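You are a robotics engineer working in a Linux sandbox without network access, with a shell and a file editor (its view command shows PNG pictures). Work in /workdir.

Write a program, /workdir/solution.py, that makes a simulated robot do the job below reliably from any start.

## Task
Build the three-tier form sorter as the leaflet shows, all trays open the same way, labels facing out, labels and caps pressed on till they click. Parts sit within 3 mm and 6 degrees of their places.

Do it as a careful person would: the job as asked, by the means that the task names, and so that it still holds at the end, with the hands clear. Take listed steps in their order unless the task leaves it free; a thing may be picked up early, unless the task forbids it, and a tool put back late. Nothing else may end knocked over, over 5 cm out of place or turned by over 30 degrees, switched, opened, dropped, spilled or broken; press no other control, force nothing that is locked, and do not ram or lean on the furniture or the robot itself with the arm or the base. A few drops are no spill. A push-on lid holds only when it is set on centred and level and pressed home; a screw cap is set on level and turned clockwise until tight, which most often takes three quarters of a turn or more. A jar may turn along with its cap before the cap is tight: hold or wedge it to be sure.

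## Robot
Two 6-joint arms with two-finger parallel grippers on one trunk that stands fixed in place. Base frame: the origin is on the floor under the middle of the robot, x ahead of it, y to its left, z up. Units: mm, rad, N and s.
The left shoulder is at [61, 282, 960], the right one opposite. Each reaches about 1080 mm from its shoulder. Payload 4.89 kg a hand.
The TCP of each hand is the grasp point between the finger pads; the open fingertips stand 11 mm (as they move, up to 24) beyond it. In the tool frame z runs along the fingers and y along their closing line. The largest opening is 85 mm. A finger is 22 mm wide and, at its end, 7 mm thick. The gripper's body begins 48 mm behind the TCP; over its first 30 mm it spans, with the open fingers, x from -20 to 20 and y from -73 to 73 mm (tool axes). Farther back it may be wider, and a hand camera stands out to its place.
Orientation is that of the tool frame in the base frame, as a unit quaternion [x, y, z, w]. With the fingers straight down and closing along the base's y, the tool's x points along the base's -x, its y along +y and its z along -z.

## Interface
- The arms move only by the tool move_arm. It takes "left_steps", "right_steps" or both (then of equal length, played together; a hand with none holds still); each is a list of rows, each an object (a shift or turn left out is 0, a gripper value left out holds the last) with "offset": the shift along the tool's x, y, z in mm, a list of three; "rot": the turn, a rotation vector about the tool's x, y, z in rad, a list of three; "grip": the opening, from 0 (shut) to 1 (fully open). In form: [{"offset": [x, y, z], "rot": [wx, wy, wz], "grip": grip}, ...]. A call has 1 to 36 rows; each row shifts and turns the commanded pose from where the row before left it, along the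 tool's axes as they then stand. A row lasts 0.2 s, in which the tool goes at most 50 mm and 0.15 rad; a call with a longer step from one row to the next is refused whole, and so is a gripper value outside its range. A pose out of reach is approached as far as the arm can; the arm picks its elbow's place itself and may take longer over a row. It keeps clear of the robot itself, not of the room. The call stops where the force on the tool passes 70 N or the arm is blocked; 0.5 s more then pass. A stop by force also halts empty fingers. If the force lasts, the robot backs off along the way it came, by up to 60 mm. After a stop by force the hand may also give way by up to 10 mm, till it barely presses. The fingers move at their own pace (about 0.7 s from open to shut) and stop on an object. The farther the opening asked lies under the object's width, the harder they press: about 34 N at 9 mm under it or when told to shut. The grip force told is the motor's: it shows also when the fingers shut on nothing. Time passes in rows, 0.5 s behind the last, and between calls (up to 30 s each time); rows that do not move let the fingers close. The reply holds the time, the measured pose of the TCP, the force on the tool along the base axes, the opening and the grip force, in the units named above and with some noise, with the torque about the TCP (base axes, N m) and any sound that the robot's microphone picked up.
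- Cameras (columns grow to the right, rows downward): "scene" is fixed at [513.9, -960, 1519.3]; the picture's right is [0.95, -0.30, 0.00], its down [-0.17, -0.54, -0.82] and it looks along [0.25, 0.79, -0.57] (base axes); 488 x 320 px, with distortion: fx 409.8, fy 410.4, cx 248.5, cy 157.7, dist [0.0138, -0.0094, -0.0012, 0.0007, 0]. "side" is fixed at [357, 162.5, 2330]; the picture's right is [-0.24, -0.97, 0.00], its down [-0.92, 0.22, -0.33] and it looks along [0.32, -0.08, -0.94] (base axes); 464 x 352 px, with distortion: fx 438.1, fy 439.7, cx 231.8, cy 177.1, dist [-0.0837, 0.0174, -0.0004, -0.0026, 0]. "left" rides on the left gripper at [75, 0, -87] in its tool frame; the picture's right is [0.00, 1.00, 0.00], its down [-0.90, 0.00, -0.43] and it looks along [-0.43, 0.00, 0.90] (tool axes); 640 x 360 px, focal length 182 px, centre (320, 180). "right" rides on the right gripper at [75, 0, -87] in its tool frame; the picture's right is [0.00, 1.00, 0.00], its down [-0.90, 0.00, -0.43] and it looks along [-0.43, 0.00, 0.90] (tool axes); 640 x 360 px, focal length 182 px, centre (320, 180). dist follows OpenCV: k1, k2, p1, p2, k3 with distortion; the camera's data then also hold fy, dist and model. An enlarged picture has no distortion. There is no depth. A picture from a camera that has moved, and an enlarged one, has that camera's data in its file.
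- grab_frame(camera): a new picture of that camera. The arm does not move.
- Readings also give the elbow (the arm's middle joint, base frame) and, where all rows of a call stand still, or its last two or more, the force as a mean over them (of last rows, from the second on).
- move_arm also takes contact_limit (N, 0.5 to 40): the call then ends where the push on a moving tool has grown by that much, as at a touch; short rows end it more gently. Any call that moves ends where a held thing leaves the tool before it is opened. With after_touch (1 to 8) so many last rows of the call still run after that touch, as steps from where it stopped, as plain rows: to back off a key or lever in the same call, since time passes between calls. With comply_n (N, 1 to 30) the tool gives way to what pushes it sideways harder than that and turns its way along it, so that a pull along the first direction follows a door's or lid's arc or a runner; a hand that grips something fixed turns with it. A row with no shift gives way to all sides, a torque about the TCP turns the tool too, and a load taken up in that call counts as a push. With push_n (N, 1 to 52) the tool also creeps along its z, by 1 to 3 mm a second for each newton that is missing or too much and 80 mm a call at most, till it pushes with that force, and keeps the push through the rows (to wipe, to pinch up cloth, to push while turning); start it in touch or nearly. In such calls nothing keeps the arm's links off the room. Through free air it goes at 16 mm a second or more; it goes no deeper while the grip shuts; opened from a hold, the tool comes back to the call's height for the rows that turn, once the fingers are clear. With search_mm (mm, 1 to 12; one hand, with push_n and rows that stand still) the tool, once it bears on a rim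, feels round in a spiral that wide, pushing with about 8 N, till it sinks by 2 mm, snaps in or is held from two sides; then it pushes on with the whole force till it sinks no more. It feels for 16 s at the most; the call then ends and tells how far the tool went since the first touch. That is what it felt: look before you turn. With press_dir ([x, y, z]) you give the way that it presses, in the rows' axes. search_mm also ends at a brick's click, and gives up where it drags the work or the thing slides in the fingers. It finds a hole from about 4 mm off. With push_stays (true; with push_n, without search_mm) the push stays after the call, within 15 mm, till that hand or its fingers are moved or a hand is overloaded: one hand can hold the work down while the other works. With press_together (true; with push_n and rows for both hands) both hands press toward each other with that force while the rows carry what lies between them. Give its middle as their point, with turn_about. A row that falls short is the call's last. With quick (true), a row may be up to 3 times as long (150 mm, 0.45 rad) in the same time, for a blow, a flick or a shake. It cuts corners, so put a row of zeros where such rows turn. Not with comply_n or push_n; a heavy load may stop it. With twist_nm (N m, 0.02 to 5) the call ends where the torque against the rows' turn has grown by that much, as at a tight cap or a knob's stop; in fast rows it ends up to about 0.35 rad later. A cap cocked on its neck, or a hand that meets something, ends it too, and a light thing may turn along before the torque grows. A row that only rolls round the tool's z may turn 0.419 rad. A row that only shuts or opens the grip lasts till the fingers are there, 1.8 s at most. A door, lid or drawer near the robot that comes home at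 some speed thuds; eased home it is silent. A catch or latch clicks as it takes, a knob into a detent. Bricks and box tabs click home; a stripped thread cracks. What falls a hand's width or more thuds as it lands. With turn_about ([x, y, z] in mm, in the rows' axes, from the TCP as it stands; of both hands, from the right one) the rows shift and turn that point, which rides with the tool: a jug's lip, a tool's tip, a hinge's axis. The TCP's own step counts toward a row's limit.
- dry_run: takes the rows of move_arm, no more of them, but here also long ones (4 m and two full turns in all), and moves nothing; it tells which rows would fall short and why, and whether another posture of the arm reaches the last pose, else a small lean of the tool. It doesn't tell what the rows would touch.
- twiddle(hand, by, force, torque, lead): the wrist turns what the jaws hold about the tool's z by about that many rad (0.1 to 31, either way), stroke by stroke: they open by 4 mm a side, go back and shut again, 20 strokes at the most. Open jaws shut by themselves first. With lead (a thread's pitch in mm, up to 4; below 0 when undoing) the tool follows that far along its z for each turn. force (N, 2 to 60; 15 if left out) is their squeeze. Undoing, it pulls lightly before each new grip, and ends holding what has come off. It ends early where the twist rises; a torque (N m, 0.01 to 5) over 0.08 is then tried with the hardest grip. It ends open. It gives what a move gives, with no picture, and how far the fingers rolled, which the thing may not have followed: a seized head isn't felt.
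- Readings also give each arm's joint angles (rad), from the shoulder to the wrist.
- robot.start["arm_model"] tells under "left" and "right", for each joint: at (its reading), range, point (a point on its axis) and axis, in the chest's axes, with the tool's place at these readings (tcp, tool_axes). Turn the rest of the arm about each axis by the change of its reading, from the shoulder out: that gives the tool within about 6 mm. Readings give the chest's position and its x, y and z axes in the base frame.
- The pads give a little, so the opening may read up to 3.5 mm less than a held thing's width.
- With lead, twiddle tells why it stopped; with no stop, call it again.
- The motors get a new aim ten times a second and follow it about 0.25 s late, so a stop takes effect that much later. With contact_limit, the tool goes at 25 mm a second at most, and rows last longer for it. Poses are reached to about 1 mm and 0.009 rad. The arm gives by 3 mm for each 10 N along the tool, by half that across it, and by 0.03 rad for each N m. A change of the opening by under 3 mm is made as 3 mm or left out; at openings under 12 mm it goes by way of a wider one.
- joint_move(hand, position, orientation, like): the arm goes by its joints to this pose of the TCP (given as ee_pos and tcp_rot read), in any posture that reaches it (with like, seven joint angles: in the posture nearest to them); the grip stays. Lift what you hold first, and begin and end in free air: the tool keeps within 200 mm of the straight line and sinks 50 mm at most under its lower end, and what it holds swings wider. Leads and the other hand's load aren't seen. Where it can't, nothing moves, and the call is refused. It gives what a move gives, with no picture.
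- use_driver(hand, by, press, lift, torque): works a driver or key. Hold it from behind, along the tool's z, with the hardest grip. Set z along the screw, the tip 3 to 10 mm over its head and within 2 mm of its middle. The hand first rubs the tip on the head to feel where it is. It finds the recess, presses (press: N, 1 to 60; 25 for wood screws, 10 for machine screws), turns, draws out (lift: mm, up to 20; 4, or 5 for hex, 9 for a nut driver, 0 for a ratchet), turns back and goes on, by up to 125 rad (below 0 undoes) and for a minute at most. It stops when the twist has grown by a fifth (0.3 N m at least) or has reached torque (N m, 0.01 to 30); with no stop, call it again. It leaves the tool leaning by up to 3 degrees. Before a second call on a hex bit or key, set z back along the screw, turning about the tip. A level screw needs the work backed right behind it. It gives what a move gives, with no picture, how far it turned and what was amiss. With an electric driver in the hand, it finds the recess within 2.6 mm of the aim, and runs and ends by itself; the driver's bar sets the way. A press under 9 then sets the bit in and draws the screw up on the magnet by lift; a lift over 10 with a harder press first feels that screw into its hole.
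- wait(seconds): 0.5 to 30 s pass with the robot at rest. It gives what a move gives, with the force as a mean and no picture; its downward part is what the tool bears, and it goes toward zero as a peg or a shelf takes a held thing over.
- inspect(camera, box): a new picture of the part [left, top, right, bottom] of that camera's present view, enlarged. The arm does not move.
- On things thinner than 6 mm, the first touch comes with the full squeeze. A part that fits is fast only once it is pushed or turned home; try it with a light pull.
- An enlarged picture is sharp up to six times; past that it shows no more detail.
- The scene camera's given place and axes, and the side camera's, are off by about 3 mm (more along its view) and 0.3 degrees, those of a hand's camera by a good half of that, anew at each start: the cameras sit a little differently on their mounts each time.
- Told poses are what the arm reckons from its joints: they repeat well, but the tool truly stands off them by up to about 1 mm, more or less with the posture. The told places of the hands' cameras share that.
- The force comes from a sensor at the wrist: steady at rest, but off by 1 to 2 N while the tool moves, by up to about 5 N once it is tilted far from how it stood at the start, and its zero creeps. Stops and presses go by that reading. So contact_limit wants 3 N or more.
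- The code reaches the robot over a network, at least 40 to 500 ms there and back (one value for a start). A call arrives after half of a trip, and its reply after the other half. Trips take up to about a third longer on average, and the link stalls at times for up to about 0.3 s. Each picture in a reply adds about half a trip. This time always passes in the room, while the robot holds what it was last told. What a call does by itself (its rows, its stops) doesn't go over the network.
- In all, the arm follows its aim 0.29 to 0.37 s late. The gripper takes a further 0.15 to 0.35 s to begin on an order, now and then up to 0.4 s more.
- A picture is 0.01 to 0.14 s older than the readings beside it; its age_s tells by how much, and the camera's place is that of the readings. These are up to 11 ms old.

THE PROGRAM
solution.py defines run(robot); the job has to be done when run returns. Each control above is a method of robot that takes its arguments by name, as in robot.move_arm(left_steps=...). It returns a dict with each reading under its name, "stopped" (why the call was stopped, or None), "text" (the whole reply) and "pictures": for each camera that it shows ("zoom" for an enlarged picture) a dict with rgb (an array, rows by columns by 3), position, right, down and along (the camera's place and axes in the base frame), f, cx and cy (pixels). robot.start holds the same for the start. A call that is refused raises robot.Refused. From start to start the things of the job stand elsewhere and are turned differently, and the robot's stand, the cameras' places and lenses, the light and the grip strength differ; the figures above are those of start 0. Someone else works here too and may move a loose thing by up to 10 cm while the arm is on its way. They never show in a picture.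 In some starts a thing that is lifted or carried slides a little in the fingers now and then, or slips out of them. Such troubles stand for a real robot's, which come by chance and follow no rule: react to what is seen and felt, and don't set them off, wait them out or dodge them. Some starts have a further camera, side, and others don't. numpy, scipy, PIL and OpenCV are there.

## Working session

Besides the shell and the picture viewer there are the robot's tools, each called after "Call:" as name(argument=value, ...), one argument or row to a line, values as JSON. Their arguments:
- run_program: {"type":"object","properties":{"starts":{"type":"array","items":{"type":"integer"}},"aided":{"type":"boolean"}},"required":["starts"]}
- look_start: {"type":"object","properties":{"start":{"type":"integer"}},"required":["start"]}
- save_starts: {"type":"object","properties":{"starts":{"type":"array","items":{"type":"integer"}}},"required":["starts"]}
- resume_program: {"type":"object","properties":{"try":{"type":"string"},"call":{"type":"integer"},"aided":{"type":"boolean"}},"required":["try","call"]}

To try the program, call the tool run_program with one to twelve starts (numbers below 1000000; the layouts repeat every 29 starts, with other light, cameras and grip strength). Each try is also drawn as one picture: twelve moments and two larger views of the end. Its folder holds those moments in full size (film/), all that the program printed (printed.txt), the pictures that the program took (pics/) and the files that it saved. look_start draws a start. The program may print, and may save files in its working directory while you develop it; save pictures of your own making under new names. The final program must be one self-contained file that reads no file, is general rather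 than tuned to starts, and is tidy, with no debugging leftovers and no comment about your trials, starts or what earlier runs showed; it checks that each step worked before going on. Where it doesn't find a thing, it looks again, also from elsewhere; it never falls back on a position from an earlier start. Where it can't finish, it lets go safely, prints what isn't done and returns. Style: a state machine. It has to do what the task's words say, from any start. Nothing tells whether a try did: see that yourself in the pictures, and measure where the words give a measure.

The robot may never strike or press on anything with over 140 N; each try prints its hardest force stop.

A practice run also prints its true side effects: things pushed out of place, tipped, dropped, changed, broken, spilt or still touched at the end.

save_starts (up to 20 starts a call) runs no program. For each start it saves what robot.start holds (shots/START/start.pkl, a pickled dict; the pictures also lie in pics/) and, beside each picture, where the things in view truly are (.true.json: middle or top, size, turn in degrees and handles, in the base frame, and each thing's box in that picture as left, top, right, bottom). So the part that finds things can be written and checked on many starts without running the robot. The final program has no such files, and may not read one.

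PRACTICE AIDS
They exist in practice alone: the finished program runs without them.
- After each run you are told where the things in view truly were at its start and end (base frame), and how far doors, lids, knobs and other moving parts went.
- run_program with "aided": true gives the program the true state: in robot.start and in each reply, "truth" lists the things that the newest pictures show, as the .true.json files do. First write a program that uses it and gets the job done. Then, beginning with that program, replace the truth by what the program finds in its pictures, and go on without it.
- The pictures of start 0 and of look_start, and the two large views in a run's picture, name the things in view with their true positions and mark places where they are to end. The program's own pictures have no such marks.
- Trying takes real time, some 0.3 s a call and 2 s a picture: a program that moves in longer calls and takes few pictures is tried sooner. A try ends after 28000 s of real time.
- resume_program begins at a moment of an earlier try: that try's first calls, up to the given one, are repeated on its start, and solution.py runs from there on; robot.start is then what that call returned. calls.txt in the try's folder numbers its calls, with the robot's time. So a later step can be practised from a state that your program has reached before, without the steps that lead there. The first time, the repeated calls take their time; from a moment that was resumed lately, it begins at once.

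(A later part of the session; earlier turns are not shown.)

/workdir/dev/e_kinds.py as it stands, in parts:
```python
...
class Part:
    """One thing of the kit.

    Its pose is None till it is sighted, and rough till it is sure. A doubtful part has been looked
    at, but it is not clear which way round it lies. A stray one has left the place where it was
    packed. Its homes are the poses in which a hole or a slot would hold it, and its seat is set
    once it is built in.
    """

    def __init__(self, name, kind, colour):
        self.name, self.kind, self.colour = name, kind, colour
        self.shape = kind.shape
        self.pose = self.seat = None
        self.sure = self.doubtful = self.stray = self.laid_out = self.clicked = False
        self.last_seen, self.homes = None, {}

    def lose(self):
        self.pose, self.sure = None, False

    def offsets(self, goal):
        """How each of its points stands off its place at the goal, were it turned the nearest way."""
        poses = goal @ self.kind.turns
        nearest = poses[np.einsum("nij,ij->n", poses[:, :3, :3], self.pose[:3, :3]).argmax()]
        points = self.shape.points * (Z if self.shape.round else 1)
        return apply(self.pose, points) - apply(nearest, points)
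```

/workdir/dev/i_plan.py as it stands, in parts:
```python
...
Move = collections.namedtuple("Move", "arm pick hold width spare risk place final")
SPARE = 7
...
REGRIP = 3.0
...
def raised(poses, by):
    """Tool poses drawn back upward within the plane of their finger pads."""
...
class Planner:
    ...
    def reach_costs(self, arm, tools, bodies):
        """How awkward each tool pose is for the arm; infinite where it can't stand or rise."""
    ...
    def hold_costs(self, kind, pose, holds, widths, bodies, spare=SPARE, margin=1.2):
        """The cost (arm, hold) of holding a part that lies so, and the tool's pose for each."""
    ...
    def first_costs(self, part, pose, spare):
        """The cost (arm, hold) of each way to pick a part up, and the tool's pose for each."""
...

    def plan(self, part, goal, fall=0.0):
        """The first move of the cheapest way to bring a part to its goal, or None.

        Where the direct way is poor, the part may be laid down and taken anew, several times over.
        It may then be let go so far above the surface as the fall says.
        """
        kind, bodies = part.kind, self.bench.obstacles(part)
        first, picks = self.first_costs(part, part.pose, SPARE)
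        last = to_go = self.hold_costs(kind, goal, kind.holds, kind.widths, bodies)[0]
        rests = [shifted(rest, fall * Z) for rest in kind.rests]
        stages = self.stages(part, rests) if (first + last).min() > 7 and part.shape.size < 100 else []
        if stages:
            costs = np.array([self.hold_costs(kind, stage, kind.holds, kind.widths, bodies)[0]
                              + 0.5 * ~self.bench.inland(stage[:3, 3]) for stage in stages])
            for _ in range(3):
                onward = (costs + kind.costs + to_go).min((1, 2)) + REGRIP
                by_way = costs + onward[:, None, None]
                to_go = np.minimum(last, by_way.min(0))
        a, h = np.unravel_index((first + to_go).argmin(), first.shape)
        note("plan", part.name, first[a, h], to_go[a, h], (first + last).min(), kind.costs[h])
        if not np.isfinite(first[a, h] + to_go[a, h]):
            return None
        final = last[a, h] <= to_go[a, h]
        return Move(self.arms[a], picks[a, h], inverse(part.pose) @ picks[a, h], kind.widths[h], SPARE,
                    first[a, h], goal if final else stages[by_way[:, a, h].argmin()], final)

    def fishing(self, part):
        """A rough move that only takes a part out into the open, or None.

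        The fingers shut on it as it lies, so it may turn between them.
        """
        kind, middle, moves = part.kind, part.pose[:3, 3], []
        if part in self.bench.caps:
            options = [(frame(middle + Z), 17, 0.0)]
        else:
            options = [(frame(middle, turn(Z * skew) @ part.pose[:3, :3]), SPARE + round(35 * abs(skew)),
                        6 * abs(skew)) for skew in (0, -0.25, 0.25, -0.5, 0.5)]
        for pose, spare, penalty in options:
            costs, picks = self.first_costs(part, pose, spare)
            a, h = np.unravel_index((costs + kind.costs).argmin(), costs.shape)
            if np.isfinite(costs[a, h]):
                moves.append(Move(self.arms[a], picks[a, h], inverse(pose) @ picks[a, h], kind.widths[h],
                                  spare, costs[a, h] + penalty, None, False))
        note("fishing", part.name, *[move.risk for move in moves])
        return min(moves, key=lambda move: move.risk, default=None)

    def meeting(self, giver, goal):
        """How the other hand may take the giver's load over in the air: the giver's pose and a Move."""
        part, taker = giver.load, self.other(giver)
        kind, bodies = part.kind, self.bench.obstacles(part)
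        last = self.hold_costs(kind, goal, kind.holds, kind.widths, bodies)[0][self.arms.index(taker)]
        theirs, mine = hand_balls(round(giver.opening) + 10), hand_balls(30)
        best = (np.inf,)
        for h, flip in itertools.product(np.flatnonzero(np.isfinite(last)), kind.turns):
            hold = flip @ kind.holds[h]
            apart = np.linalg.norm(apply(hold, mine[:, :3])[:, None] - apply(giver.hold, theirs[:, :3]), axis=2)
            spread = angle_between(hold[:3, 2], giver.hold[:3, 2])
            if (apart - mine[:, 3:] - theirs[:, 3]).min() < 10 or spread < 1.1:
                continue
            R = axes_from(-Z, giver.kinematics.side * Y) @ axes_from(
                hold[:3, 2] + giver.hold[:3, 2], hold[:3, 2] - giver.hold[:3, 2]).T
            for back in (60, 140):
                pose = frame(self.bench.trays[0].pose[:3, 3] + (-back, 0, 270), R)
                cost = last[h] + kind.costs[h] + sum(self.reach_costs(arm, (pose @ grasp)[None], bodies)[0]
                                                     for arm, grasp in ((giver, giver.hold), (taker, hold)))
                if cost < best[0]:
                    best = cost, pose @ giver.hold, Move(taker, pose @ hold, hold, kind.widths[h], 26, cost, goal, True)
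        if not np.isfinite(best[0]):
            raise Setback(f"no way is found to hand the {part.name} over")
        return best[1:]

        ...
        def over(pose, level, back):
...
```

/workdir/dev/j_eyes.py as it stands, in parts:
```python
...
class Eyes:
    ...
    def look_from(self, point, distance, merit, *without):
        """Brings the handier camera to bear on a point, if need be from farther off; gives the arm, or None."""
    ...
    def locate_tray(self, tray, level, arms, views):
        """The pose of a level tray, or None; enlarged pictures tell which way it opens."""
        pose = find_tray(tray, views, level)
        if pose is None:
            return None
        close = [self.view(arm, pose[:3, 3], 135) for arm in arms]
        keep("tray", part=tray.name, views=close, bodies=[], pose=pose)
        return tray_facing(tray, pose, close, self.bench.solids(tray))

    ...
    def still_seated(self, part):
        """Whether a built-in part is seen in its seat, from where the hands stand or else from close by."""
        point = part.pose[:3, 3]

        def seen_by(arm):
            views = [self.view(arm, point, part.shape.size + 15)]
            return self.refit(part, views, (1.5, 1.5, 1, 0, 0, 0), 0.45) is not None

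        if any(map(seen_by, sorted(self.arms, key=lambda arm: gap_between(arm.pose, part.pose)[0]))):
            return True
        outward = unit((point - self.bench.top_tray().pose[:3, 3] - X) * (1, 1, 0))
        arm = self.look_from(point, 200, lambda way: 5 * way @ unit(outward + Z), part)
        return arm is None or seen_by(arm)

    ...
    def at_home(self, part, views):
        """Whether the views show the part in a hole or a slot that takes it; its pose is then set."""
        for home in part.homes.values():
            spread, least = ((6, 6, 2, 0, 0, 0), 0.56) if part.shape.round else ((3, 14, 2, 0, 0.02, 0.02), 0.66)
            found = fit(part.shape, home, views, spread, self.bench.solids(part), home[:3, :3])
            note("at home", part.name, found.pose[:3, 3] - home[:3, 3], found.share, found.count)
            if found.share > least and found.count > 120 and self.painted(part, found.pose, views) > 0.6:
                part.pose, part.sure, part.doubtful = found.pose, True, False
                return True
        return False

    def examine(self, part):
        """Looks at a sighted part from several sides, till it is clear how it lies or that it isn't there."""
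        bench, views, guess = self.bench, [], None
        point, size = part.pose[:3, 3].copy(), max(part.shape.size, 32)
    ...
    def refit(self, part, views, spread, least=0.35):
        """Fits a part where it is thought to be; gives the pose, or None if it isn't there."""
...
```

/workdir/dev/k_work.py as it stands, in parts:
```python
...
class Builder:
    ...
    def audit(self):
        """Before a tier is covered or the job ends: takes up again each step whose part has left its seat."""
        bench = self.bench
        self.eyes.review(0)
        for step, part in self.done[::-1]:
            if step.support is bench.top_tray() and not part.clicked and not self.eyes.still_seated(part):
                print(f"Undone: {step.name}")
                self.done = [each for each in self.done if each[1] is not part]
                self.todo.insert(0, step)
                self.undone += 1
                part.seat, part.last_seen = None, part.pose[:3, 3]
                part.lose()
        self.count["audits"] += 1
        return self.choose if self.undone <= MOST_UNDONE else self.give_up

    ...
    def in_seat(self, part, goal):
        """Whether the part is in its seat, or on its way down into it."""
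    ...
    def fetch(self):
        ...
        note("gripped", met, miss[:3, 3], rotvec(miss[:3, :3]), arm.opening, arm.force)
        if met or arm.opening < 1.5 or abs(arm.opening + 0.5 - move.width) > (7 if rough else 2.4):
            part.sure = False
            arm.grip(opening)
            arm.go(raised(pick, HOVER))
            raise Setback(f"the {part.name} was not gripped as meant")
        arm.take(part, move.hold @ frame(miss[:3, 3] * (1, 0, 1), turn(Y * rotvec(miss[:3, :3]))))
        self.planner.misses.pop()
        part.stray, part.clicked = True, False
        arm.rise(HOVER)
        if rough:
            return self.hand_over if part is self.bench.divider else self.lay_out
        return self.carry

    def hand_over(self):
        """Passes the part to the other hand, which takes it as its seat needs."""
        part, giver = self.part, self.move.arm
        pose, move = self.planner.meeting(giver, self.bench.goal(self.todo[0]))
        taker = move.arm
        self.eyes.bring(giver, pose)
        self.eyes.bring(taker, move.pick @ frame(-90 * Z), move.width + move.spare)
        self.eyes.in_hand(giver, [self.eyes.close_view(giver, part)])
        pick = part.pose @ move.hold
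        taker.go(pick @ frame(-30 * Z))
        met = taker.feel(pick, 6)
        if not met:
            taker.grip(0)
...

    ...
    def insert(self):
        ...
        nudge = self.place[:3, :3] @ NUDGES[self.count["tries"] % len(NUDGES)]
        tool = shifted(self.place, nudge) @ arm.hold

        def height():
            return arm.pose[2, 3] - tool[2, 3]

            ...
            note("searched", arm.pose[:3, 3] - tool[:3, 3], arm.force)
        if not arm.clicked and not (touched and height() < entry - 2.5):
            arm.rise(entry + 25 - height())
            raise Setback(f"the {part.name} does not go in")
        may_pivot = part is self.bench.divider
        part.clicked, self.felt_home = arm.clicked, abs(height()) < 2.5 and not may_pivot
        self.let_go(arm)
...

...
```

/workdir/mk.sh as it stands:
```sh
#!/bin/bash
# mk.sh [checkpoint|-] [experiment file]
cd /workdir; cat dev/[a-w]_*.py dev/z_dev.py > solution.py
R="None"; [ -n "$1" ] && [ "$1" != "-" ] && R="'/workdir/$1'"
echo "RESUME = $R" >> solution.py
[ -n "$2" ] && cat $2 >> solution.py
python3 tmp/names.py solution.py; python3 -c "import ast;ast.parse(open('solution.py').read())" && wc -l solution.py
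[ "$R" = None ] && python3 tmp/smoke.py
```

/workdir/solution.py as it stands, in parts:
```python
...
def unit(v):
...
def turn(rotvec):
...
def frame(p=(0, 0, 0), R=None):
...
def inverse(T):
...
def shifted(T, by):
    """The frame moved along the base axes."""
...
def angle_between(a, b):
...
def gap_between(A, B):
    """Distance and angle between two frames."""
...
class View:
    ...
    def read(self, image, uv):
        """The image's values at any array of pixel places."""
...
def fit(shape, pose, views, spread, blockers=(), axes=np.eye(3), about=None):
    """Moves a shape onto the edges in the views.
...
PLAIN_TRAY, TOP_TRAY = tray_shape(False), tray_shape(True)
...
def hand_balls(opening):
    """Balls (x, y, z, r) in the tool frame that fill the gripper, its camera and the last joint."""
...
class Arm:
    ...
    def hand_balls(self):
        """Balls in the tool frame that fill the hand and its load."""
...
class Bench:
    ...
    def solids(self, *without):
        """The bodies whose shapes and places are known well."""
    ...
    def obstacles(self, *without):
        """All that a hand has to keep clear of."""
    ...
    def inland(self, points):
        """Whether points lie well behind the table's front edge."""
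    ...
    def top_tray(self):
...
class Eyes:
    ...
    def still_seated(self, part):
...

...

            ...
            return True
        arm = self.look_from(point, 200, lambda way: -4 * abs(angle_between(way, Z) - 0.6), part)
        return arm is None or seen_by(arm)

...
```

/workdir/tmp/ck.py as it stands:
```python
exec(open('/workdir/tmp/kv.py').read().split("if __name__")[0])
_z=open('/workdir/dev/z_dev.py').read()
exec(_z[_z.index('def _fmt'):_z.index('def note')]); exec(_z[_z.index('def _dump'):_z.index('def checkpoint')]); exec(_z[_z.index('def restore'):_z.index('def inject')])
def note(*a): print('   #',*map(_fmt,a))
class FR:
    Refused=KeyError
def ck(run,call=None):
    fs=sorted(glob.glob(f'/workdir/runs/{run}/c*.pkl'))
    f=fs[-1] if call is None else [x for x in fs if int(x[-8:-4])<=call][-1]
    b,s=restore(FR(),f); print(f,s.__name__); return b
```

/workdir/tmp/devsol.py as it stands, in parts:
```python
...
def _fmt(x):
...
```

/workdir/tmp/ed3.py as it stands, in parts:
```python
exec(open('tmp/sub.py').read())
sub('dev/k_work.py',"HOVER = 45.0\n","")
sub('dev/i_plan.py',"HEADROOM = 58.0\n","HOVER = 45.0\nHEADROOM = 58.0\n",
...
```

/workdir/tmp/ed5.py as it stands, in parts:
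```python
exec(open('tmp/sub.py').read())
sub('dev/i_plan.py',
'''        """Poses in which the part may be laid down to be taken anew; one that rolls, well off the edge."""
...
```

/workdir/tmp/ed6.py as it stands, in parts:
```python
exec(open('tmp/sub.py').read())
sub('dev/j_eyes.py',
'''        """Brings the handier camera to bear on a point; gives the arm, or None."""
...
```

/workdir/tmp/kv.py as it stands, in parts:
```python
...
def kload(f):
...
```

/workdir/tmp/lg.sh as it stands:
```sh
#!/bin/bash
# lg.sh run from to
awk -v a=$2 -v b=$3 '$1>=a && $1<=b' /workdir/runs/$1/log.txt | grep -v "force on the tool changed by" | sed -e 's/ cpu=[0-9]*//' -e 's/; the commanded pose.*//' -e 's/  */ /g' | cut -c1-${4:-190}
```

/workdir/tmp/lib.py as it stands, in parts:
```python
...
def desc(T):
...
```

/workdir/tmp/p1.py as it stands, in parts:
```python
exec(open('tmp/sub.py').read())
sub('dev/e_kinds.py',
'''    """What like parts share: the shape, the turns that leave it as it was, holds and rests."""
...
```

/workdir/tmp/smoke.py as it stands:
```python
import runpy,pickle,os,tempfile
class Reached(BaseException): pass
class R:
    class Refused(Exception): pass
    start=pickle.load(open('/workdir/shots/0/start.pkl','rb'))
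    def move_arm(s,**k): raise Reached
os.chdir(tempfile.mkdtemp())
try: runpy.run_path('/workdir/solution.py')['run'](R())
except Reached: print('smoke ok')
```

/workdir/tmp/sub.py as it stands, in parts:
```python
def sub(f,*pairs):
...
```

```bash
cd /workdir && python3 tmp/kv.py runs/039_start144/k0647_hand.pkl runs/039_start144/k0652_refit.pkl runs/039_start144/k0669_examine.pkl runs/039_start138/k0315_refit.pkl runs/039_start138/k0311_refit.pkl runs/039_start138/k0312_refit.pkl runs/039_start138/k0330_refit.pkl; tmp/lg.sh 039_start144 810 1557 220 | grep -v "shoved\|== choose\|at home\|by edges\|unrecog\|sighting\|refit red tray\|== recover" | head -90
```

```text
 843 recognised divider <1083.8 644.8 773.0 x[-0.06 0.86 0.51] z[-0.3 -0.51 0.81]> 2.23 0.97 False False
 843 plan divider inf 2.44 inf 0.70
 843 plan divider inf 2.44 inf 0.70
 843 fishing divider 5.94
 843 move divider left 5.94 4.00 False <1034.1 609.5 777.3 x[-0.82 -0.14 -0.55] z[ 0.32 0.68 -0.66]> None
 843 == fetch t=2330
 845 refit divider [0.6 -2.7 -0.1] [0.0 -0.001 0.017] 0.20 110 1.00
 845 SETBACK the divider is not where it was 
 849 == examine t=2353
 857 == search t=2369
 943 SETBACK the right arm fell short: None 
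 950 == examine t=2534
 957 == search t=2549
 982 recognised divider <1128.2 214.2 742.0 x[-0. -0. -1.] z[-0.18 0.98 -0. ]> 1.72 0.72 True False
 982 plan divider inf 2.45 inf 0.70
 982 plan divider inf 2.45 inf 0.70
 982 fishing divider
 982 SETBACK no way is found to take the divider 
 986 == examine t=2621
 988 == search t=2628
1011 recognised divider <1127.5 214.1 743.3 x[-0. -0.04 -1. ] z[-0.17 0.98 -0.04]> 1.73 0.38 True False
1011 plan divider inf 2.45 inf 0.70
1011 plan divider inf 2.45 inf 0.70
1011 fishing divider
1011 SETBACK no way is found to take the divider 
1016 == examine t=2689
1018 == search t=2697
1168 == search t=2965
1347 == search t=3299
1496 plan divider inf 2.50 inf 0.70
1496 plan divider inf 2.50 inf 0.70
1496 fishing divider 3.46 3.10 4.40 4.20
1496 move divider left 3.10 4.00 False <948.5 85.1 935.1 x[ 0.22 -0.73 0.64] z[ 0.16 -0.62 -0.77]> None
1496 == fetch t=3603
1499 refit divider [-3.1 0.5 -0.0] [0.0 -0.0 -0.002] 0.50 113 1.00
1502 gripped False [0.2 -0.1 -0.3] [0.0 -0.003 -0.002] 3.90 [0.2 2.2 1.3]
1503 == hand_over t=3626
1503 SETBACK no way is found to hand the divider over 
1504 == hand_over t=3626
1504 SETBACK no way is found to hand the divider over 
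1509 facing -0.00
1509 facing 0.00
1509 == hand_over t=3632
1509 SETBACK no way is found to hand the divider over 
1510 == lay_out t=3634
1511 == set_down t=3640
1512 laid True [-0.2 -0.9 -4.2] [-0.0 0.001 -0.002] [1.5 0.8 -0.5]
1514 == examine t=3646
1521 recognised divider <787.2 195.4 750.0 x[ 0. 0. -1.] z[-0.76 0.65 0. ]> 2.60 1.42 True False
1521 plan divider inf 2.50 inf 0.70
1521 plan divider inf 2.50 inf 0.70
1521 fishing divider 5.11 6.61 6.61 8.11 8.11
1521 move divider left 5.11 40.00 False <823.1 237.1 772.1 x[0.65 0.76 0. ] z[ 0. 0. -1.]> None
1521 == fetch t=3662
1523 refit divider [-0.2 -0.4 0.1] [-0.001 0.001 0.002] 0.99 102 1.00
1526 gripped False [0.1 -0.1 -0.3] [0.002 0.003 0.008] 40.00 [2.6 -0.5 -0.4]
1527 == hand_over t=3684
1527 SETBACK no way is found to hand the divider over 
1528 == hand_over t=3685
1528 SETBACK no way is found to hand the divider over 
1532 facing 0.40
1532 facing -0.38
1532 == hand_over t=3690
1532 SETBACK no way is found to hand the divider over 
1533 == lay_out t=3692
1534 == set_down t=3697
1535 laid True [0.2 0.2 -1.4] [-0.004 -0.002 -0.001] [1.8 0.6 0.6]
1537 == examine t=3703
1544 recognised divider <770.4 212.9 750.0 x[-0. -0. -1.] z[ 0.11 0.99 -0. ]> 2.59 1.53 True False
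1544 plan divider inf 2.17 inf 0.70
1544 plan divider inf 2.17 inf 0.70
1544 fishing divider 5.11 6.61 6.61 8.11 8.11
1544 move divider left 5.11 40.00 False <715.8 219.0 772.1 x[-0.99 0.11 0. ] z[-0. -0. -1.]> None
1544 == fetch t=3722
1546 refit divider [1.0 -0.0 0.0] [0.0 -0.0 -0.0] 0.97 112 1.00
1549 gripped False [-0.1 0.3 -0.1] [-0.002 0.001 0.004] 40.00 [2.5 0.5 -0.2]
1550 == hand_over t=3741
1550 SETBACK no way is found to hand the divider over 
1551 == hand_over t=3742
1551 SETBACK no way is found to hand the divider over 
1551 == give_up t=3742
1553 laid True [0.3 0.2 -0.9] [0.0 0.003 0.004] [3.4 0.8 0.2]
```

View /workdir/tmp/a.png

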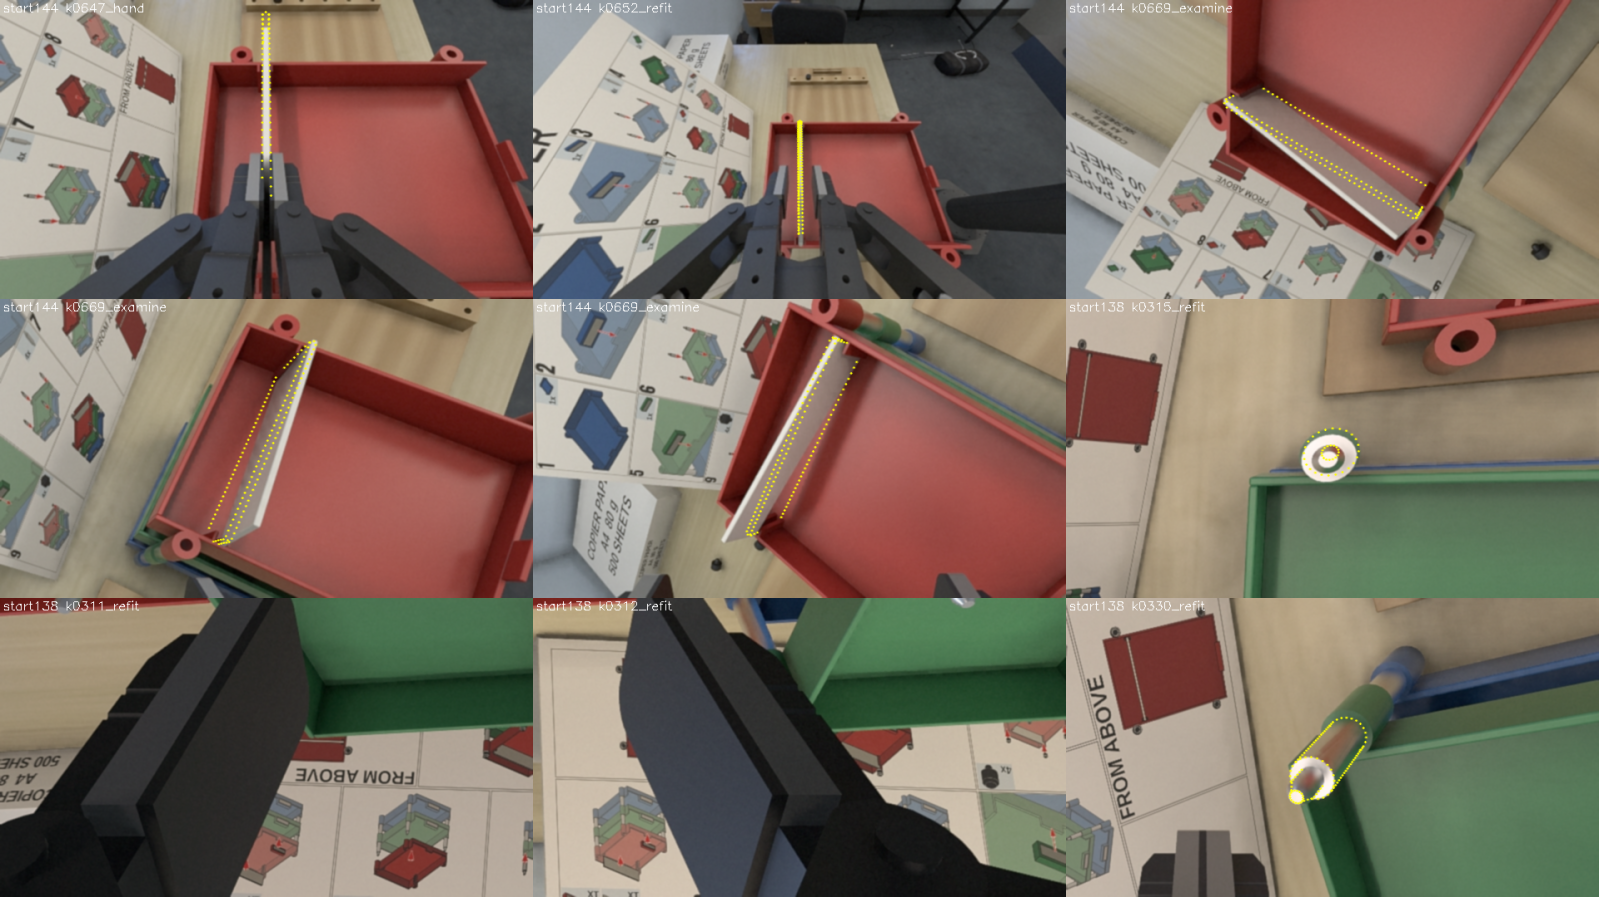

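```bash
cd /workdir && grep -n "70 N" runs/039_start144/log.txt | cut -c1-200; c=$(grep "70 N" runs/039_start144/log.txt | head -1 | awk '{print $1}'); tmp/lg.sh 039_start144 $((c-12)) $((c+12)) 220 | grep -v "shoved\|== choose" | head -40; echo; grep "refit red tray" runs/039_start144/log.txt | tail -12 | cut -c1-100;  tmp/lg.sh 039_start144 1484 1497 220; tmp/lg.sh 039_start144 200 600 160 | grep "SETBACK\| recognised\|== search\|move riser\|== tick"
```

```text
474: 459    reply {'stopped': 'stopped in row 5 (left hand): the force on the tool passed its limit at 70 N (the readings are from after the stop); the commanded pose is now the measured one'}
 449 == examine t=1368
 455 at home riser [0.0 0.0 0.0] 0.00 0
 455 at home riser [0.0 0.0 0.0] 0.00 0
 455 recognised riser <1015.4 192.2 747.0 x[-0. -0. -1.] z[ 0.9 0.43 -0. ]> 2.40 0.25 False False
 455 sighting cap 1 [959.1 153.6 764.0]
 455 plan riser inf 0.06 inf 1.23
 455 plan riser inf 0.06 inf 1.23
 455 fishing riser
 455 == drag t=1374
 455 drag left <1012.3 197.7 778.1 x[0.87 0.5 0. ] z[ 0.24 -0.42 -0.88]> [-0.4 0.9 0.0]
 459 reply {'stopped': 'stopped in row 5 (left hand): the force on the tool passed its limit at 70 N (the readings are from after the stop)
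 460 == examine t=1413
 466 at home riser [0.0 0.0 0.0] 0.00 0
 466 at home riser [0.0 0.0 0.0] 0.00 0
 466 recognised riser <1017.6 190.9 747.0 x[ 0. 0. -1.] z[0.86 0.52 0. ]> 2.20 0.15 False False
 466 sighting cap 1 [958.5 152.4 761.1]
 466 plan riser 6.86 7.82 inf 3.68
 466 fishing riser 6.86
 466 move front left riser on the green tray left 6.86 14.00 False <1008.5 195.2 770.0 x[0.86 0.52 0. ] z[ 0.18 -0.29 -0.94]> <763.3 337.6 755.0 x[-0. -0. -1.] z[-1. -0.06 0. ]>
 466 == fetch t=1419
 468 refit riser [0.6 -2.3 0.0] [-0.0 0.001 -0.021] 0.72 129 1.00
 471 gripped False [-0.2 0.3 -0.4] [0.001 0.0 0.006] 13.30 [0.3 -0.1 -1.7]

 479 refit red tray [0.0 -0.2 -0.1] [-0.0 -0.0 -0.001] 0.81 1034 1.00
 597 refit red tray [-0.086 0.057 -0.068] [-0.0 -0.0 0.0] 0.82 1030 1.00
 604 refit red tray [0.3 1.3 0.6] [0.006 0.001 0.004] 0.76 470 1.00
 621 refit red tray [0.3 -0.2 0.1] [0.0 -0.001 0.0] 0.85 501 1.00
 647 refit red tray [-0.7 -0.5 0.8] [-0.002 0.001 0.003] 0.74 829 1.00
 662 refit red tray [0.5 0.8 -0.3] [-0.0 -0.0 0.001] 0.79 667 1.00
 849 refit red tray [-0.3 -0.7 -0.2] [-0.0 -0.0 -0.005] 0.69 1035 1.00
 950 refit red tray [0.5 0.4 -0.3] [-0.0 -0.0 0.005] 0.75 870 1.00
 986 refit red tray [-0.3 0.2 -0.3] [-0.0 -0.0 -0.001] 0.75 657 1.00
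1016 refit red tray [-0.0 -0.4 -0.2] [-0.0 -0.0 -0.004] 0.69 1028 1.00
1508 refit red tray [1.2 -2.3 0.0] [-0.0 -0.0 0.034] 0.44 471 1.00
1531 refit red tray [1.1 -4.3 -0.1] [-0.0 0.0 0.041] 0.49 630 1.00
1490 at home divider [0.0 0.0 0.0] 0.00 0
1490 at home divider [0.0 0.0 0.0] 0.00 0
1490 unrecognised divider [1082.2 -18.0 764.9] 0.91
1496 at home divider [-16.1 2.9 -1.6] 0.27 182
1496 at home divider [2.7 5.5 1.2] 0.91 281
1496 == choose t=3603
1496 plan divider inf 2.50 inf 0.70
1496 plan divider inf 2.50 inf 0.70
1496 fishing divider 3.46 3.10 4.40 4.20
1496 move divider left 3.10 4.00 False <948.5 85.1 935.1 x[ 0.22 -0.73 0.64] z[ 0.16 -0.62 -0.77]> None
1496 == fetch t=3603
 210 == tick t=371
 218 SETBACK the left arm fell short: stopped in row 20 (left hand): the held thing left the tool
 224 == search t=398
 235 recognised riser <955.2 163.0 747.0 x[-0. -0. -1.] z[-0.86 -0.51 0. ]> 2.28 2.28 False False
 254 recognised riser <946.8 161.8 747.0 x[ 0. 0. -1.] z[0.86 0.51 0. ]> 2.59 0.29 True False
 261 == search t=558
 271 recognised riser <890.3 140.1 747.0 x[-0. -0. -1.] z[ 0.97 0.23 -0. ]> 1.92 0.27 False False
 283 recognised riser <888.2 143.6 747.0 x[ 0. 0. -1.] z[0.97 0.23 0. ]> 2.13 0.58 False False
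 294 recognised riser <885.1 150.0 747.0 x[ 0. 0. -1.] z[-0.97 -0.22 -0. ]> 2.37 2.37 True False
 305 recognised riser <887.4 158.7 747.0 x[ 0. 0. -1.] z[-0.98 -0.21 -0. ]> 2.27 2.27 True False
 316 recognised riser <961.4 171.4 747.0 x[-0. -0. -1.] z[-0.98 -0.2 0. ]> 2.44 2.44 False False
 338 == tick t=874
 351 recognised riser <939.1 171.3 747.0 x[ 0. 0. -1.] z[0.98 0.21 0. ]> 2.11 0.67 False False
 368 recognised riser <991.0 177.5 747.0 x[-0. -0. -1.] z[ 1. 0.02 -0. ]> 2.23 2.23 True False
 379 recognised riser <997.7 175.7 747.0 x[-0. -0. -1.] z[-1. -0.07 0. ]> 2.31 2.31 False False
 390 recognised riser <1008.2 175.3 747.0 x[-0. -0. -1.] z[ 0.98 0.18 -0. ]> 2.33 2.33 True False
 401 recognised riser <1015.2 180.8 747.0 x[ 0. 0. -1.] z[-0.98 -0.21 -0. ]> 2.35 2.35 False False
 412 recognised riser <1017.0 187.6 747.0 x[-0. -0. -1.] z[ 0.97 0.26 -0. ]> 2.27 2.27 True False
 430 == tick t=1271
 444 recognised riser <1015.8 190.0 747.0 x[-0. -0. -1.] z[ 0.92 0.38 -0. ]> 2.41 0.24 False False
 455 recognised riser <1015.4 192.2 747.0 x[-0. -0. -1.] z[ 0.9 0.43 -0. ]> 2.40 0.25 False False
 466 recognised riser <1017.6 190.9 747.0 x[ 0. 0. -1.] z[0.86 0.52 0. ]> 2.20 0.15 False False
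 473 SETBACK the left arm fell short: stopped in row 6 (left hand): the held thing left the tool
 479 == search t=1465
 491 recognised riser <1031.6 172.9 747.0 x[ 0. 0. -1.] z[0.49 0.87 0. ]> 2.01 0.59 True False
 502 recognised riser <1026.7 183.1 747.0 x[-0. -0. -1.] z[-0.47 -0.88 0. ]> 2.15 0.04 False True
 504 recognised riser <1026.5 183.4 747.0 x[-0. -0. -1.] z[ 0.47 0.88 -0. ]> 2.15 0.23 False False
 515 recognised riser <1024.1 190.7 747.0 x[ 0. 0. -1.] z[-0.47 -0.89 -0. ]> 2.30 2.30 False False
 526 recognised riser <1017.4 203.0 747.0 x[ 0. 0. -1.] z[0.47 0.88 0. ]> 2.34 2.34 False False
 544 == tick t=1706
 557 recognised riser <1027.0 202.8 747.0 x[ 0. 0. -1.] z[0.59 0.81 0. ]> 2.36 2.36 False False
 576 recognised riser <761.9 333.2 755.0 x[-0. -0. -1.] z[-1. -0.05 0. ]> 2.56 2.56 True False
 593 == tick t=1855
```

```bash
cd /workdir && cat > tmp/ed7.py <<'E'
exec(open('tmp/sub.py').read())
sub('dev/e_kinds.py',
"""    packed. Its homes are the poses in which a hole or a slot would hold it, and its seat is set
    once it is built in.
""","""    packed. Its homes are the poses in which a hole or a slot would hold it, and its seat is set
    once it is built in. A missed one was once not seen in its seat and has not been taken up since.
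""",
"self.laid_out = self.clicked = False","self.laid_out = self.clicked = self.missed = False")
sub('dev/k_work.py',
"""            if step.support is bench.top_tray() and not part.clicked and not self.eyes.still_seated(part):
""","""            if step.support is bench.top_tray() and not (part.clicked or part.missed or self.eyes.still_seated(part)):
""",
"""                part.seat, part.last_seen = None, part.pose[:3, 3]
""","""                part.seat, part.last_seen, part.missed = None, part.pose[:3, 3], True
""",
"        part.stray, part.clicked = True, False\n","        part.stray, part.clicked, part.missed = True, False, False\n",
"""        tool = shifted(self.place, nudge) @ arm.hold

""","""        tool, may_pivot = shifted(self.place, nudge) @ arm.hold, part is self.bench.divider

""",
"""        may_pivot = part is self.bench.divider
        part.clicked""","        part.clicked",
"not (touched and height() < entry - 2.5):","not (touched and height() < (entry / 3 if may_pivot else entry - 2.5)):",
'''        """Passes the part to the other hand, which takes it as its seat needs."""''',
'''        """Passes the part to the other hand, which takes it as its seat or its next place needs."""''')
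sub('dev/j_eyes.py',
"""        outward = unit((point - self.bench.top_tray().pose[:3, 3] - X) * (1, 1, 0))
        arm = self.look_from(point, 200, lambda way: 5 * way @ unit(outward + Z), part)
""","""        arm = self.look_from(point, 200, lambda way: -4 * abs(angle_between(way, Z) - 0.6), part)
""",
"""            if pose is None:
                pose = self.locate_tray(tray, tray.pose[2, 3], arms, views)
""","""            if pose is None and tray is top:
                pose = self.refit(tray, views, (12, 12, 0.5, 0, 0, 0.09), 0.6)
            if pose is None:
                pose = self.locate_tray(tray, tray.pose[2, 3], arms, views)
""",
'''        """Whether the views show the part in a hole or a slot that takes it; its pose is then set."""
        for home in part.homes.values():
            spread, least = ((6, 6, 2, 0, 0, 0), 0.56) if part.shape.round else ((3, 14, 2, 0, 0.02, 0.02), 0.66)
            found = fit(part.shape, home, views, spread, self.bench.solids(part), home[:3, :3])
''','''        """Whether the views show the part in a hole or a slot that takes it; its pose is then set.

        The divider may stand there with one end raised.
        """
        spread, least = ((6, 6, 2, 0, 0, 0), 0.56) if part.shape.round else ((3, 14, 2, 0, 0.02, 0.02), 0.66)
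        stands = [np.eye(4)]
        if part is self.bench.divider:
            spread = (3, 14, 2, 0.025, 0.03, 0.02)
            stands = [frame(abs(tilt) * part.shape.most[1] * Z, turn(X * tilt)) for tilt in np.linspace(-0.2, 0.2, 7)]
        for home in part.homes.values():
            found = max((fit(part.shape, home @ stand, views, spread, self.bench.solids(part), home[:3, :3])
                         for stand in stands), key=lambda each: each.share * min(each.count, 120))
''')
sub('dev/i_plan.py',
'''    def plan(self, part, goal, fall=0.0):
        """The first move of the cheapest way to bring a part to its goal, or None.

        Where the direct way is poor, the part may be laid down and taken anew, several times over.
        It may then be let go so far above the surface as the fall says.
        """
        kind, bodies = part.kind, self.bench.obstacles(part)
        first, picks = self.first_costs(part, part.pose, SPARE)
        last = to_go = self.hold_costs(kind, goal, kind.holds, kind.widths, bodies)[0]
        rests = [shifted(rest, fall * Z) for rest in kind.rests]
        stages = self.stages(part, rests) if (first + last).min() > 7 and part.shape.size < 100 else []
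        if stages:
            costs = np.array([self.hold_costs(kind, stage, kind.holds, kind.widths, bodies)[0]
                              + 0.5 * ~self.bench.inland(stage[:3, 3]) for stage in stages])
            for _ in range(3):
                onward = (costs + kind.costs + to_go).min((1, 2)) + REGRIP
                by_way = costs + onward[:, None, None]
                to_go = np.minimum(last, by_way.min(0))
        a, h = np.unravel_index((first + to_go).argmin(), first.shape)
        note("plan", part.name, first[a, h], to_go[a, h], (first + last).min(), kind.costs[h])
        if not np.isfinite(first[a, h] + to_go[a, h]):
            return None
        final = last[a, h] <= to_go[a, h]
        return Move(self.arms[a], picks[a, h], inverse(part.pose) @ picks[a, h], kind.widths[h], SPARE,
                    first[a, h], goal if final else stages[by_way[:, a, h].argmin()], final)
''','''    def onward(self, part, goal, first, fall=0.0):
        """The places where a part may be put next, its goal first, and the cost (place, arm, hold) to the end.

        Where the direct way is poor, given the first costs (arm, hold), the part may be laid down and
        taken anew, several times over. It may then be let go so far above the surface as the fall says.
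        """
        kind, bodies = part.kind, self.bench.obstacles(part)
        last = to_go = self.hold_costs(kind, goal, kind.holds, kind.widths, bodies)[0][None]
        rests = [shifted(rest, fall * Z) for rest in kind.rests]
        stages = self.stages(part, rests) if (first + last).min() > 7 and part.shape.size < 100 else []
        if stages:
            costs = np.array([self.hold_costs(kind, stage, kind.holds, kind.widths, bodies)[0]
                              + 0.5 * ~self.bench.inland(stage[:3, 3]) for stage in stages])
            for _ in range(3):
                beyond = (costs + kind.costs + to_go.min(0)).min((1, 2)) + REGRIP
                to_go = np.concatenate([last, costs + beyond[:, None, None]])
        return [goal, *stages], to_go

    def plan(self, part, goal, fall=0.0):
        """The first move of the cheapest way to bring a part to its goal, or None."""
        first, picks = self.first_costs(part, part.pose, SPARE)
        places, to_go = self.onward(part, goal, first, fall)
        p, a, h = np.unravel_index((first + to_go).argmin(), to_go.shape)
        note("plan", part.name, first[a, h], to_go[p, a, h], (first + to_go[0]).min(), part.kind.costs[h])
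        if not np.isfinite(first[a, h] + to_go[p, a, h]):
            return None
        return Move(self.arms[a], picks[a, h], inverse(part.pose) @ picks[a, h], part.kind.widths[h], SPARE,
                    first[a, h], places[p], p == 0)
''',
'''        last = self.hold_costs(kind, goal, kind.holds, kind.widths, bodies)[0][self.arms.index(taker)]
        theirs, mine = hand_balls(round(giver.opening) + 10), hand_balls(30)
        best = (np.inf,)
        for h, flip in itertools.product(np.flatnonzero(np.isfinite(last)), kind.turns):
            hold = flip @ kind.holds[h]
''','''        places, to_go = self.onward(part, goal, np.array([[0 if arm is taker else np.inf] for arm in self.arms]))
        to_go = to_go[:, self.arms.index(taker)]
        theirs, mine = hand_balls(round(giver.opening) + 10), hand_balls(30)
        best = (np.inf,)
        for h, flip in itertools.product(np.flatnonzero(np.isfinite(to_go).any(0)), kind.turns):
            hold, p = flip @ kind.holds[h], to_go[:, h].argmin()
''',
'''                cost = last[h] + kind.costs[h] + sum(self.reach_costs(arm, (pose @ grasp)[None], bodies)[0]
                                                     for arm, grasp in ((giver, giver.hold), (taker, hold)))
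                if cost < best[0]:
                    best = cost, pose @ giver.hold, Move(taker, pose @ hold, hold, kind.widths[h], 26, cost, goal, True)
''','''                cost = to_go[p, h] + kind.costs[h] + sum(self.reach_costs(arm, (pose @ grasp)[None], bodies)[0]
                                                         for arm, grasp in ((giver, giver.hold), (taker, hold)))
                if cost < best[0]:
                    move = Move(taker, pose @ hold, hold, kind.widths[h], 26, cost, places[p], p == 0)
                    best = cost, pose @ giver.hold, move
''',
'''        The fingers shut on it as it lies, so it may turn between them.
''','''        The fingers shut on it as it lies, so it may turn between them, unless a slot holds it.
''',
'''            options = [(frame(middle + Z), 17, 0.0)]
        else:
''','''            options = [(frame(middle + Z), 17, 0.0)]
        elif any(gap_between(home, part.pose)[0] < 0.6 * kind.entry for home in part.homes.values()):
            options = [(part.pose, SPARE, 0.0)]
        else:
''')
E
python3 tmp/ed7.py; ./mk.sh; cat > tmp/t63.py <<'E'
exec(open('tmp/ck.py').read())
R='039_start144'
for c in (1508,1531,849,1016):
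    k=kload(f'runs/{R}/k{c:04d}_refit.pkl'); f=fit(TOP_TRAY,k['prior'],k['views'],(12,12,.5,0,0,.09),k['bodies']); print(c,desc(f.pose),f.share)
b=ck(R,662); B=b.bench; p=B.divider; goal=p.homes['seat']
for c in (1496,706,669):
    k=kload(f'runs/{R}/k{c:04d}_'+('search' if os.path.exists(f'runs/{R}/k{c:04d}_search.pkl') else 'examine')+'.pkl'); print(c,b.eyes.at_home(p,k['views']),desc(p.pose),b.in_seat(p,goal))
m=b.planner.plan(p,goal); print(m and (m.arm.hand,_fmt(m.pick),m.final)); print(b.planner.fishing(p))
for c in (1503,1527,1550):
    b=ck(R,c); t=time.time()
    try: P,m=b.planner.meeting(b.move.arm,goal); print(_fmt(P),_fmt(m.pick),_fmt(m.place),m.final,time.time()-t)
    except Setback as e: print(e)
E
python3 tmp/t63.py; cp old/final_035.py solution.py
```

```text
UNDEFINED run experiment
2831 solution.py
smoke ok
1508 [885.44 36.95 892.05] yaw 9.87 tilt 0.00 0.749697185542987
1531 [884.95 37.01 892.00] yaw 9.84 tilt 0.00 0.777721407970316
849 [883.70 43.65 891.81] yaw 3.75 tilt 0.00 0.6810293029955181
1016 [884.10 43.94 891.84] yaw 3.75 tilt 0.00 0.6806726802076479
/workdir/runs/039_start144/c0662.pkl examine
   # at home divider [-16.8 5.1 3.0] 0.31 206
   # at home divider [-1.4 -0.1 15.9] 0.95 280
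1496 True [952.56 49.74 931.89] yaw 4.58 tilt 11.68 False
   # at home divider [-0.0 0.0 15.7] 0.00 0
   # at home divider [-0.7 0.0 16.0] 0.98 393
706 True [953.28 49.80 932.02] yaw 4.47 tilt 11.67 False
   # at home divider [-0.0 0.0 15.7] 0.00 0
   # at home divider [-1.3 -0.3 17.2] 0.94 426
669 True [952.73 49.48 933.23] yaw 4.28 tilt 11.53 False
   # plan divider inf 2.44 inf 0.70
None
   # fishing divider
None
/workdir/runs/039_start144/c1503.pkl recover
<744.1 74.1 1031.0 x[ 0.   -0.82  0.57] z[-0.   -0.57 -0.82]> <744.1 -12.5 1024.2 x[-0.   -0.82 -0.57] z[-0.    0.57 -0.82]> <817.6 -134.9 768.0 x[-0.06  1.    0.  ] z[0. 0. 1.]> False 3.0441644191741943
/workdir/runs/039_start144/c1527.pkl recover
<689.0 59.8 1025.7 x[-1. -0.  0.] z[ 0.   -0.71 -0.71]> <794.1 29.8 1024.5 x[-1. -0. -0.] z[ 0.    0.71 -0.71]> <817.6 -134.9 768.0 x[-0.06  1.    0.  ] z[0. 0. 1.]> False 3.740377187728882
/workdir/runs/039_start144/c1550.pkl recover
<690.6 52.7 1025.7 x[-1.  0. -0.] z[ 0.   -0.71 -0.71]> <795.5 22.6 1024.4 x[-1. -0. -0.] z[ 0.    0.71 -0.71]> <817.6 -134.9 768.0 x[-0.06  1.    0.  ] z[0. 0. 1.]> False 3.8224997520446777
```

```bash
cd /workdir && ls dev old && wc -l dev/*.py && cat tmp/t63.py && cat mk.sh && cat tmp/ck.py
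```

```text
dev:
a_math.py
b_shape.py
base0.py
c_view.py
d_parts.py
e1.py
e10.py
e2.py
e3.py
e4.py
e5.py
e6.py
e7.py
e8.py
e9.py
e_kinds.py
f_find.py
g_arm.py
h_bench.py
i_plan.py
j_eyes.py
k_work.py
x_rig.py
z_dev.py

old:
dev020
dev_035
dev_2252
final_035.py
   177 dev/a_math.py
   115 dev/b_shape.py
    41 dev/base0.py
   245 dev/c_view.py
   102 dev/d_parts.py
    28 dev/e1.py
     4 dev/e10.py
    25 dev/e2.py
     6 dev/e3.py
    28 dev/e4.py
    36 dev/e5.py
    29 dev/e6.py
    34 dev/e7.py
    21 dev/e8.py
     3 dev/e9.py
   101 dev/e_kinds.py
   466 dev/f_find.py
   178 dev/g_arm.py
   141 dev/h_bench.py
   372 dev/i_plan.py
   423 dev/j_eyes.py
   416 dev/k_work.py
    71 dev/x_rig.py
    94 dev/z_dev.py
  3156 total
exec(open('tmp/ck.py').read())
R='039_start144'
for c in (1508,1531,849,1016):
    k=kload(f'runs/{R}/k{c:04d}_refit.pkl'); f=fit(TOP_TRAY,k['prior'],k['views'],(12,12,.5,0,0,.09),k['bodies']); print(c,desc(f.pose),f.share)
b=ck(R,662); B=b.bench; p=B.divider; goal=p.homes['seat']
for c in (1496,706,669):
    k=kload(f'runs/{R}/k{c:04d}_'+('search' if os.path.exists(f'runs/{R}/k{c:04d}_search.pkl') else 'examine')+'.pkl'); print(c,b.eyes.at_home(p,k['views']),desc(p.pose),b.in_seat(p,goal))
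m=b.planner.plan(p,goal); print(m and (m.arm.hand,_fmt(m.pick),m.final)); print(b.planner.fishing(p))
for c in (1503,1527,1550):
    b=ck(R,c); t=time.time()
    try: P,m=b.planner.meeting(b.move.arm,goal); print(_fmt(P),_fmt(m.pick),_fmt(m.place),m.final,time.time()-t)
    except Setback as e: print(e)
#!/bin/bash
# mk.sh [checkpoint|-] [experiment file]
cd /workdir; cat dev/[a-w]_*.py dev/z_dev.py > solution.py
R="None"; [ -n "$1" ] && [ "$1" != "-" ] && R="'/workdir/$1'"
echo "RESUME = $R" >> solution.py
[ -n "$2" ] && cat $2 >> solution.py
python3 tmp/names.py solution.py; python3 -c "import ast;ast.parse(open('solution.py').read())" && wc -l solution.py
[ "$R" = None ] && python3 tmp/smoke.py
exec(open('/workdir/tmp/kv.py').read().split("if __name__")[0])
_z=open('/workdir/dev/z_dev.py').read()
exec(_z[_z.index('def _fmt'):_z.index('def note')]); exec(_z[_z.index('def _dump'):_z.index('def checkpoint')]); exec(_z[_z.index('def restore'):_z.index('def inject')])
def note(*a): print('   #',*map(_fmt,a))
class FR:
    Refused=KeyError
def ck(run,call=None):
    fs=sorted(glob.glob(f'/workdir/runs/{run}/c*.pkl'))
    f=fs[-1] if call is None else [x for x in fs if int(x[-8:-4])<=call][-1]
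    b,s=restore(FR(),f); print(f,s.__name__); return b
```

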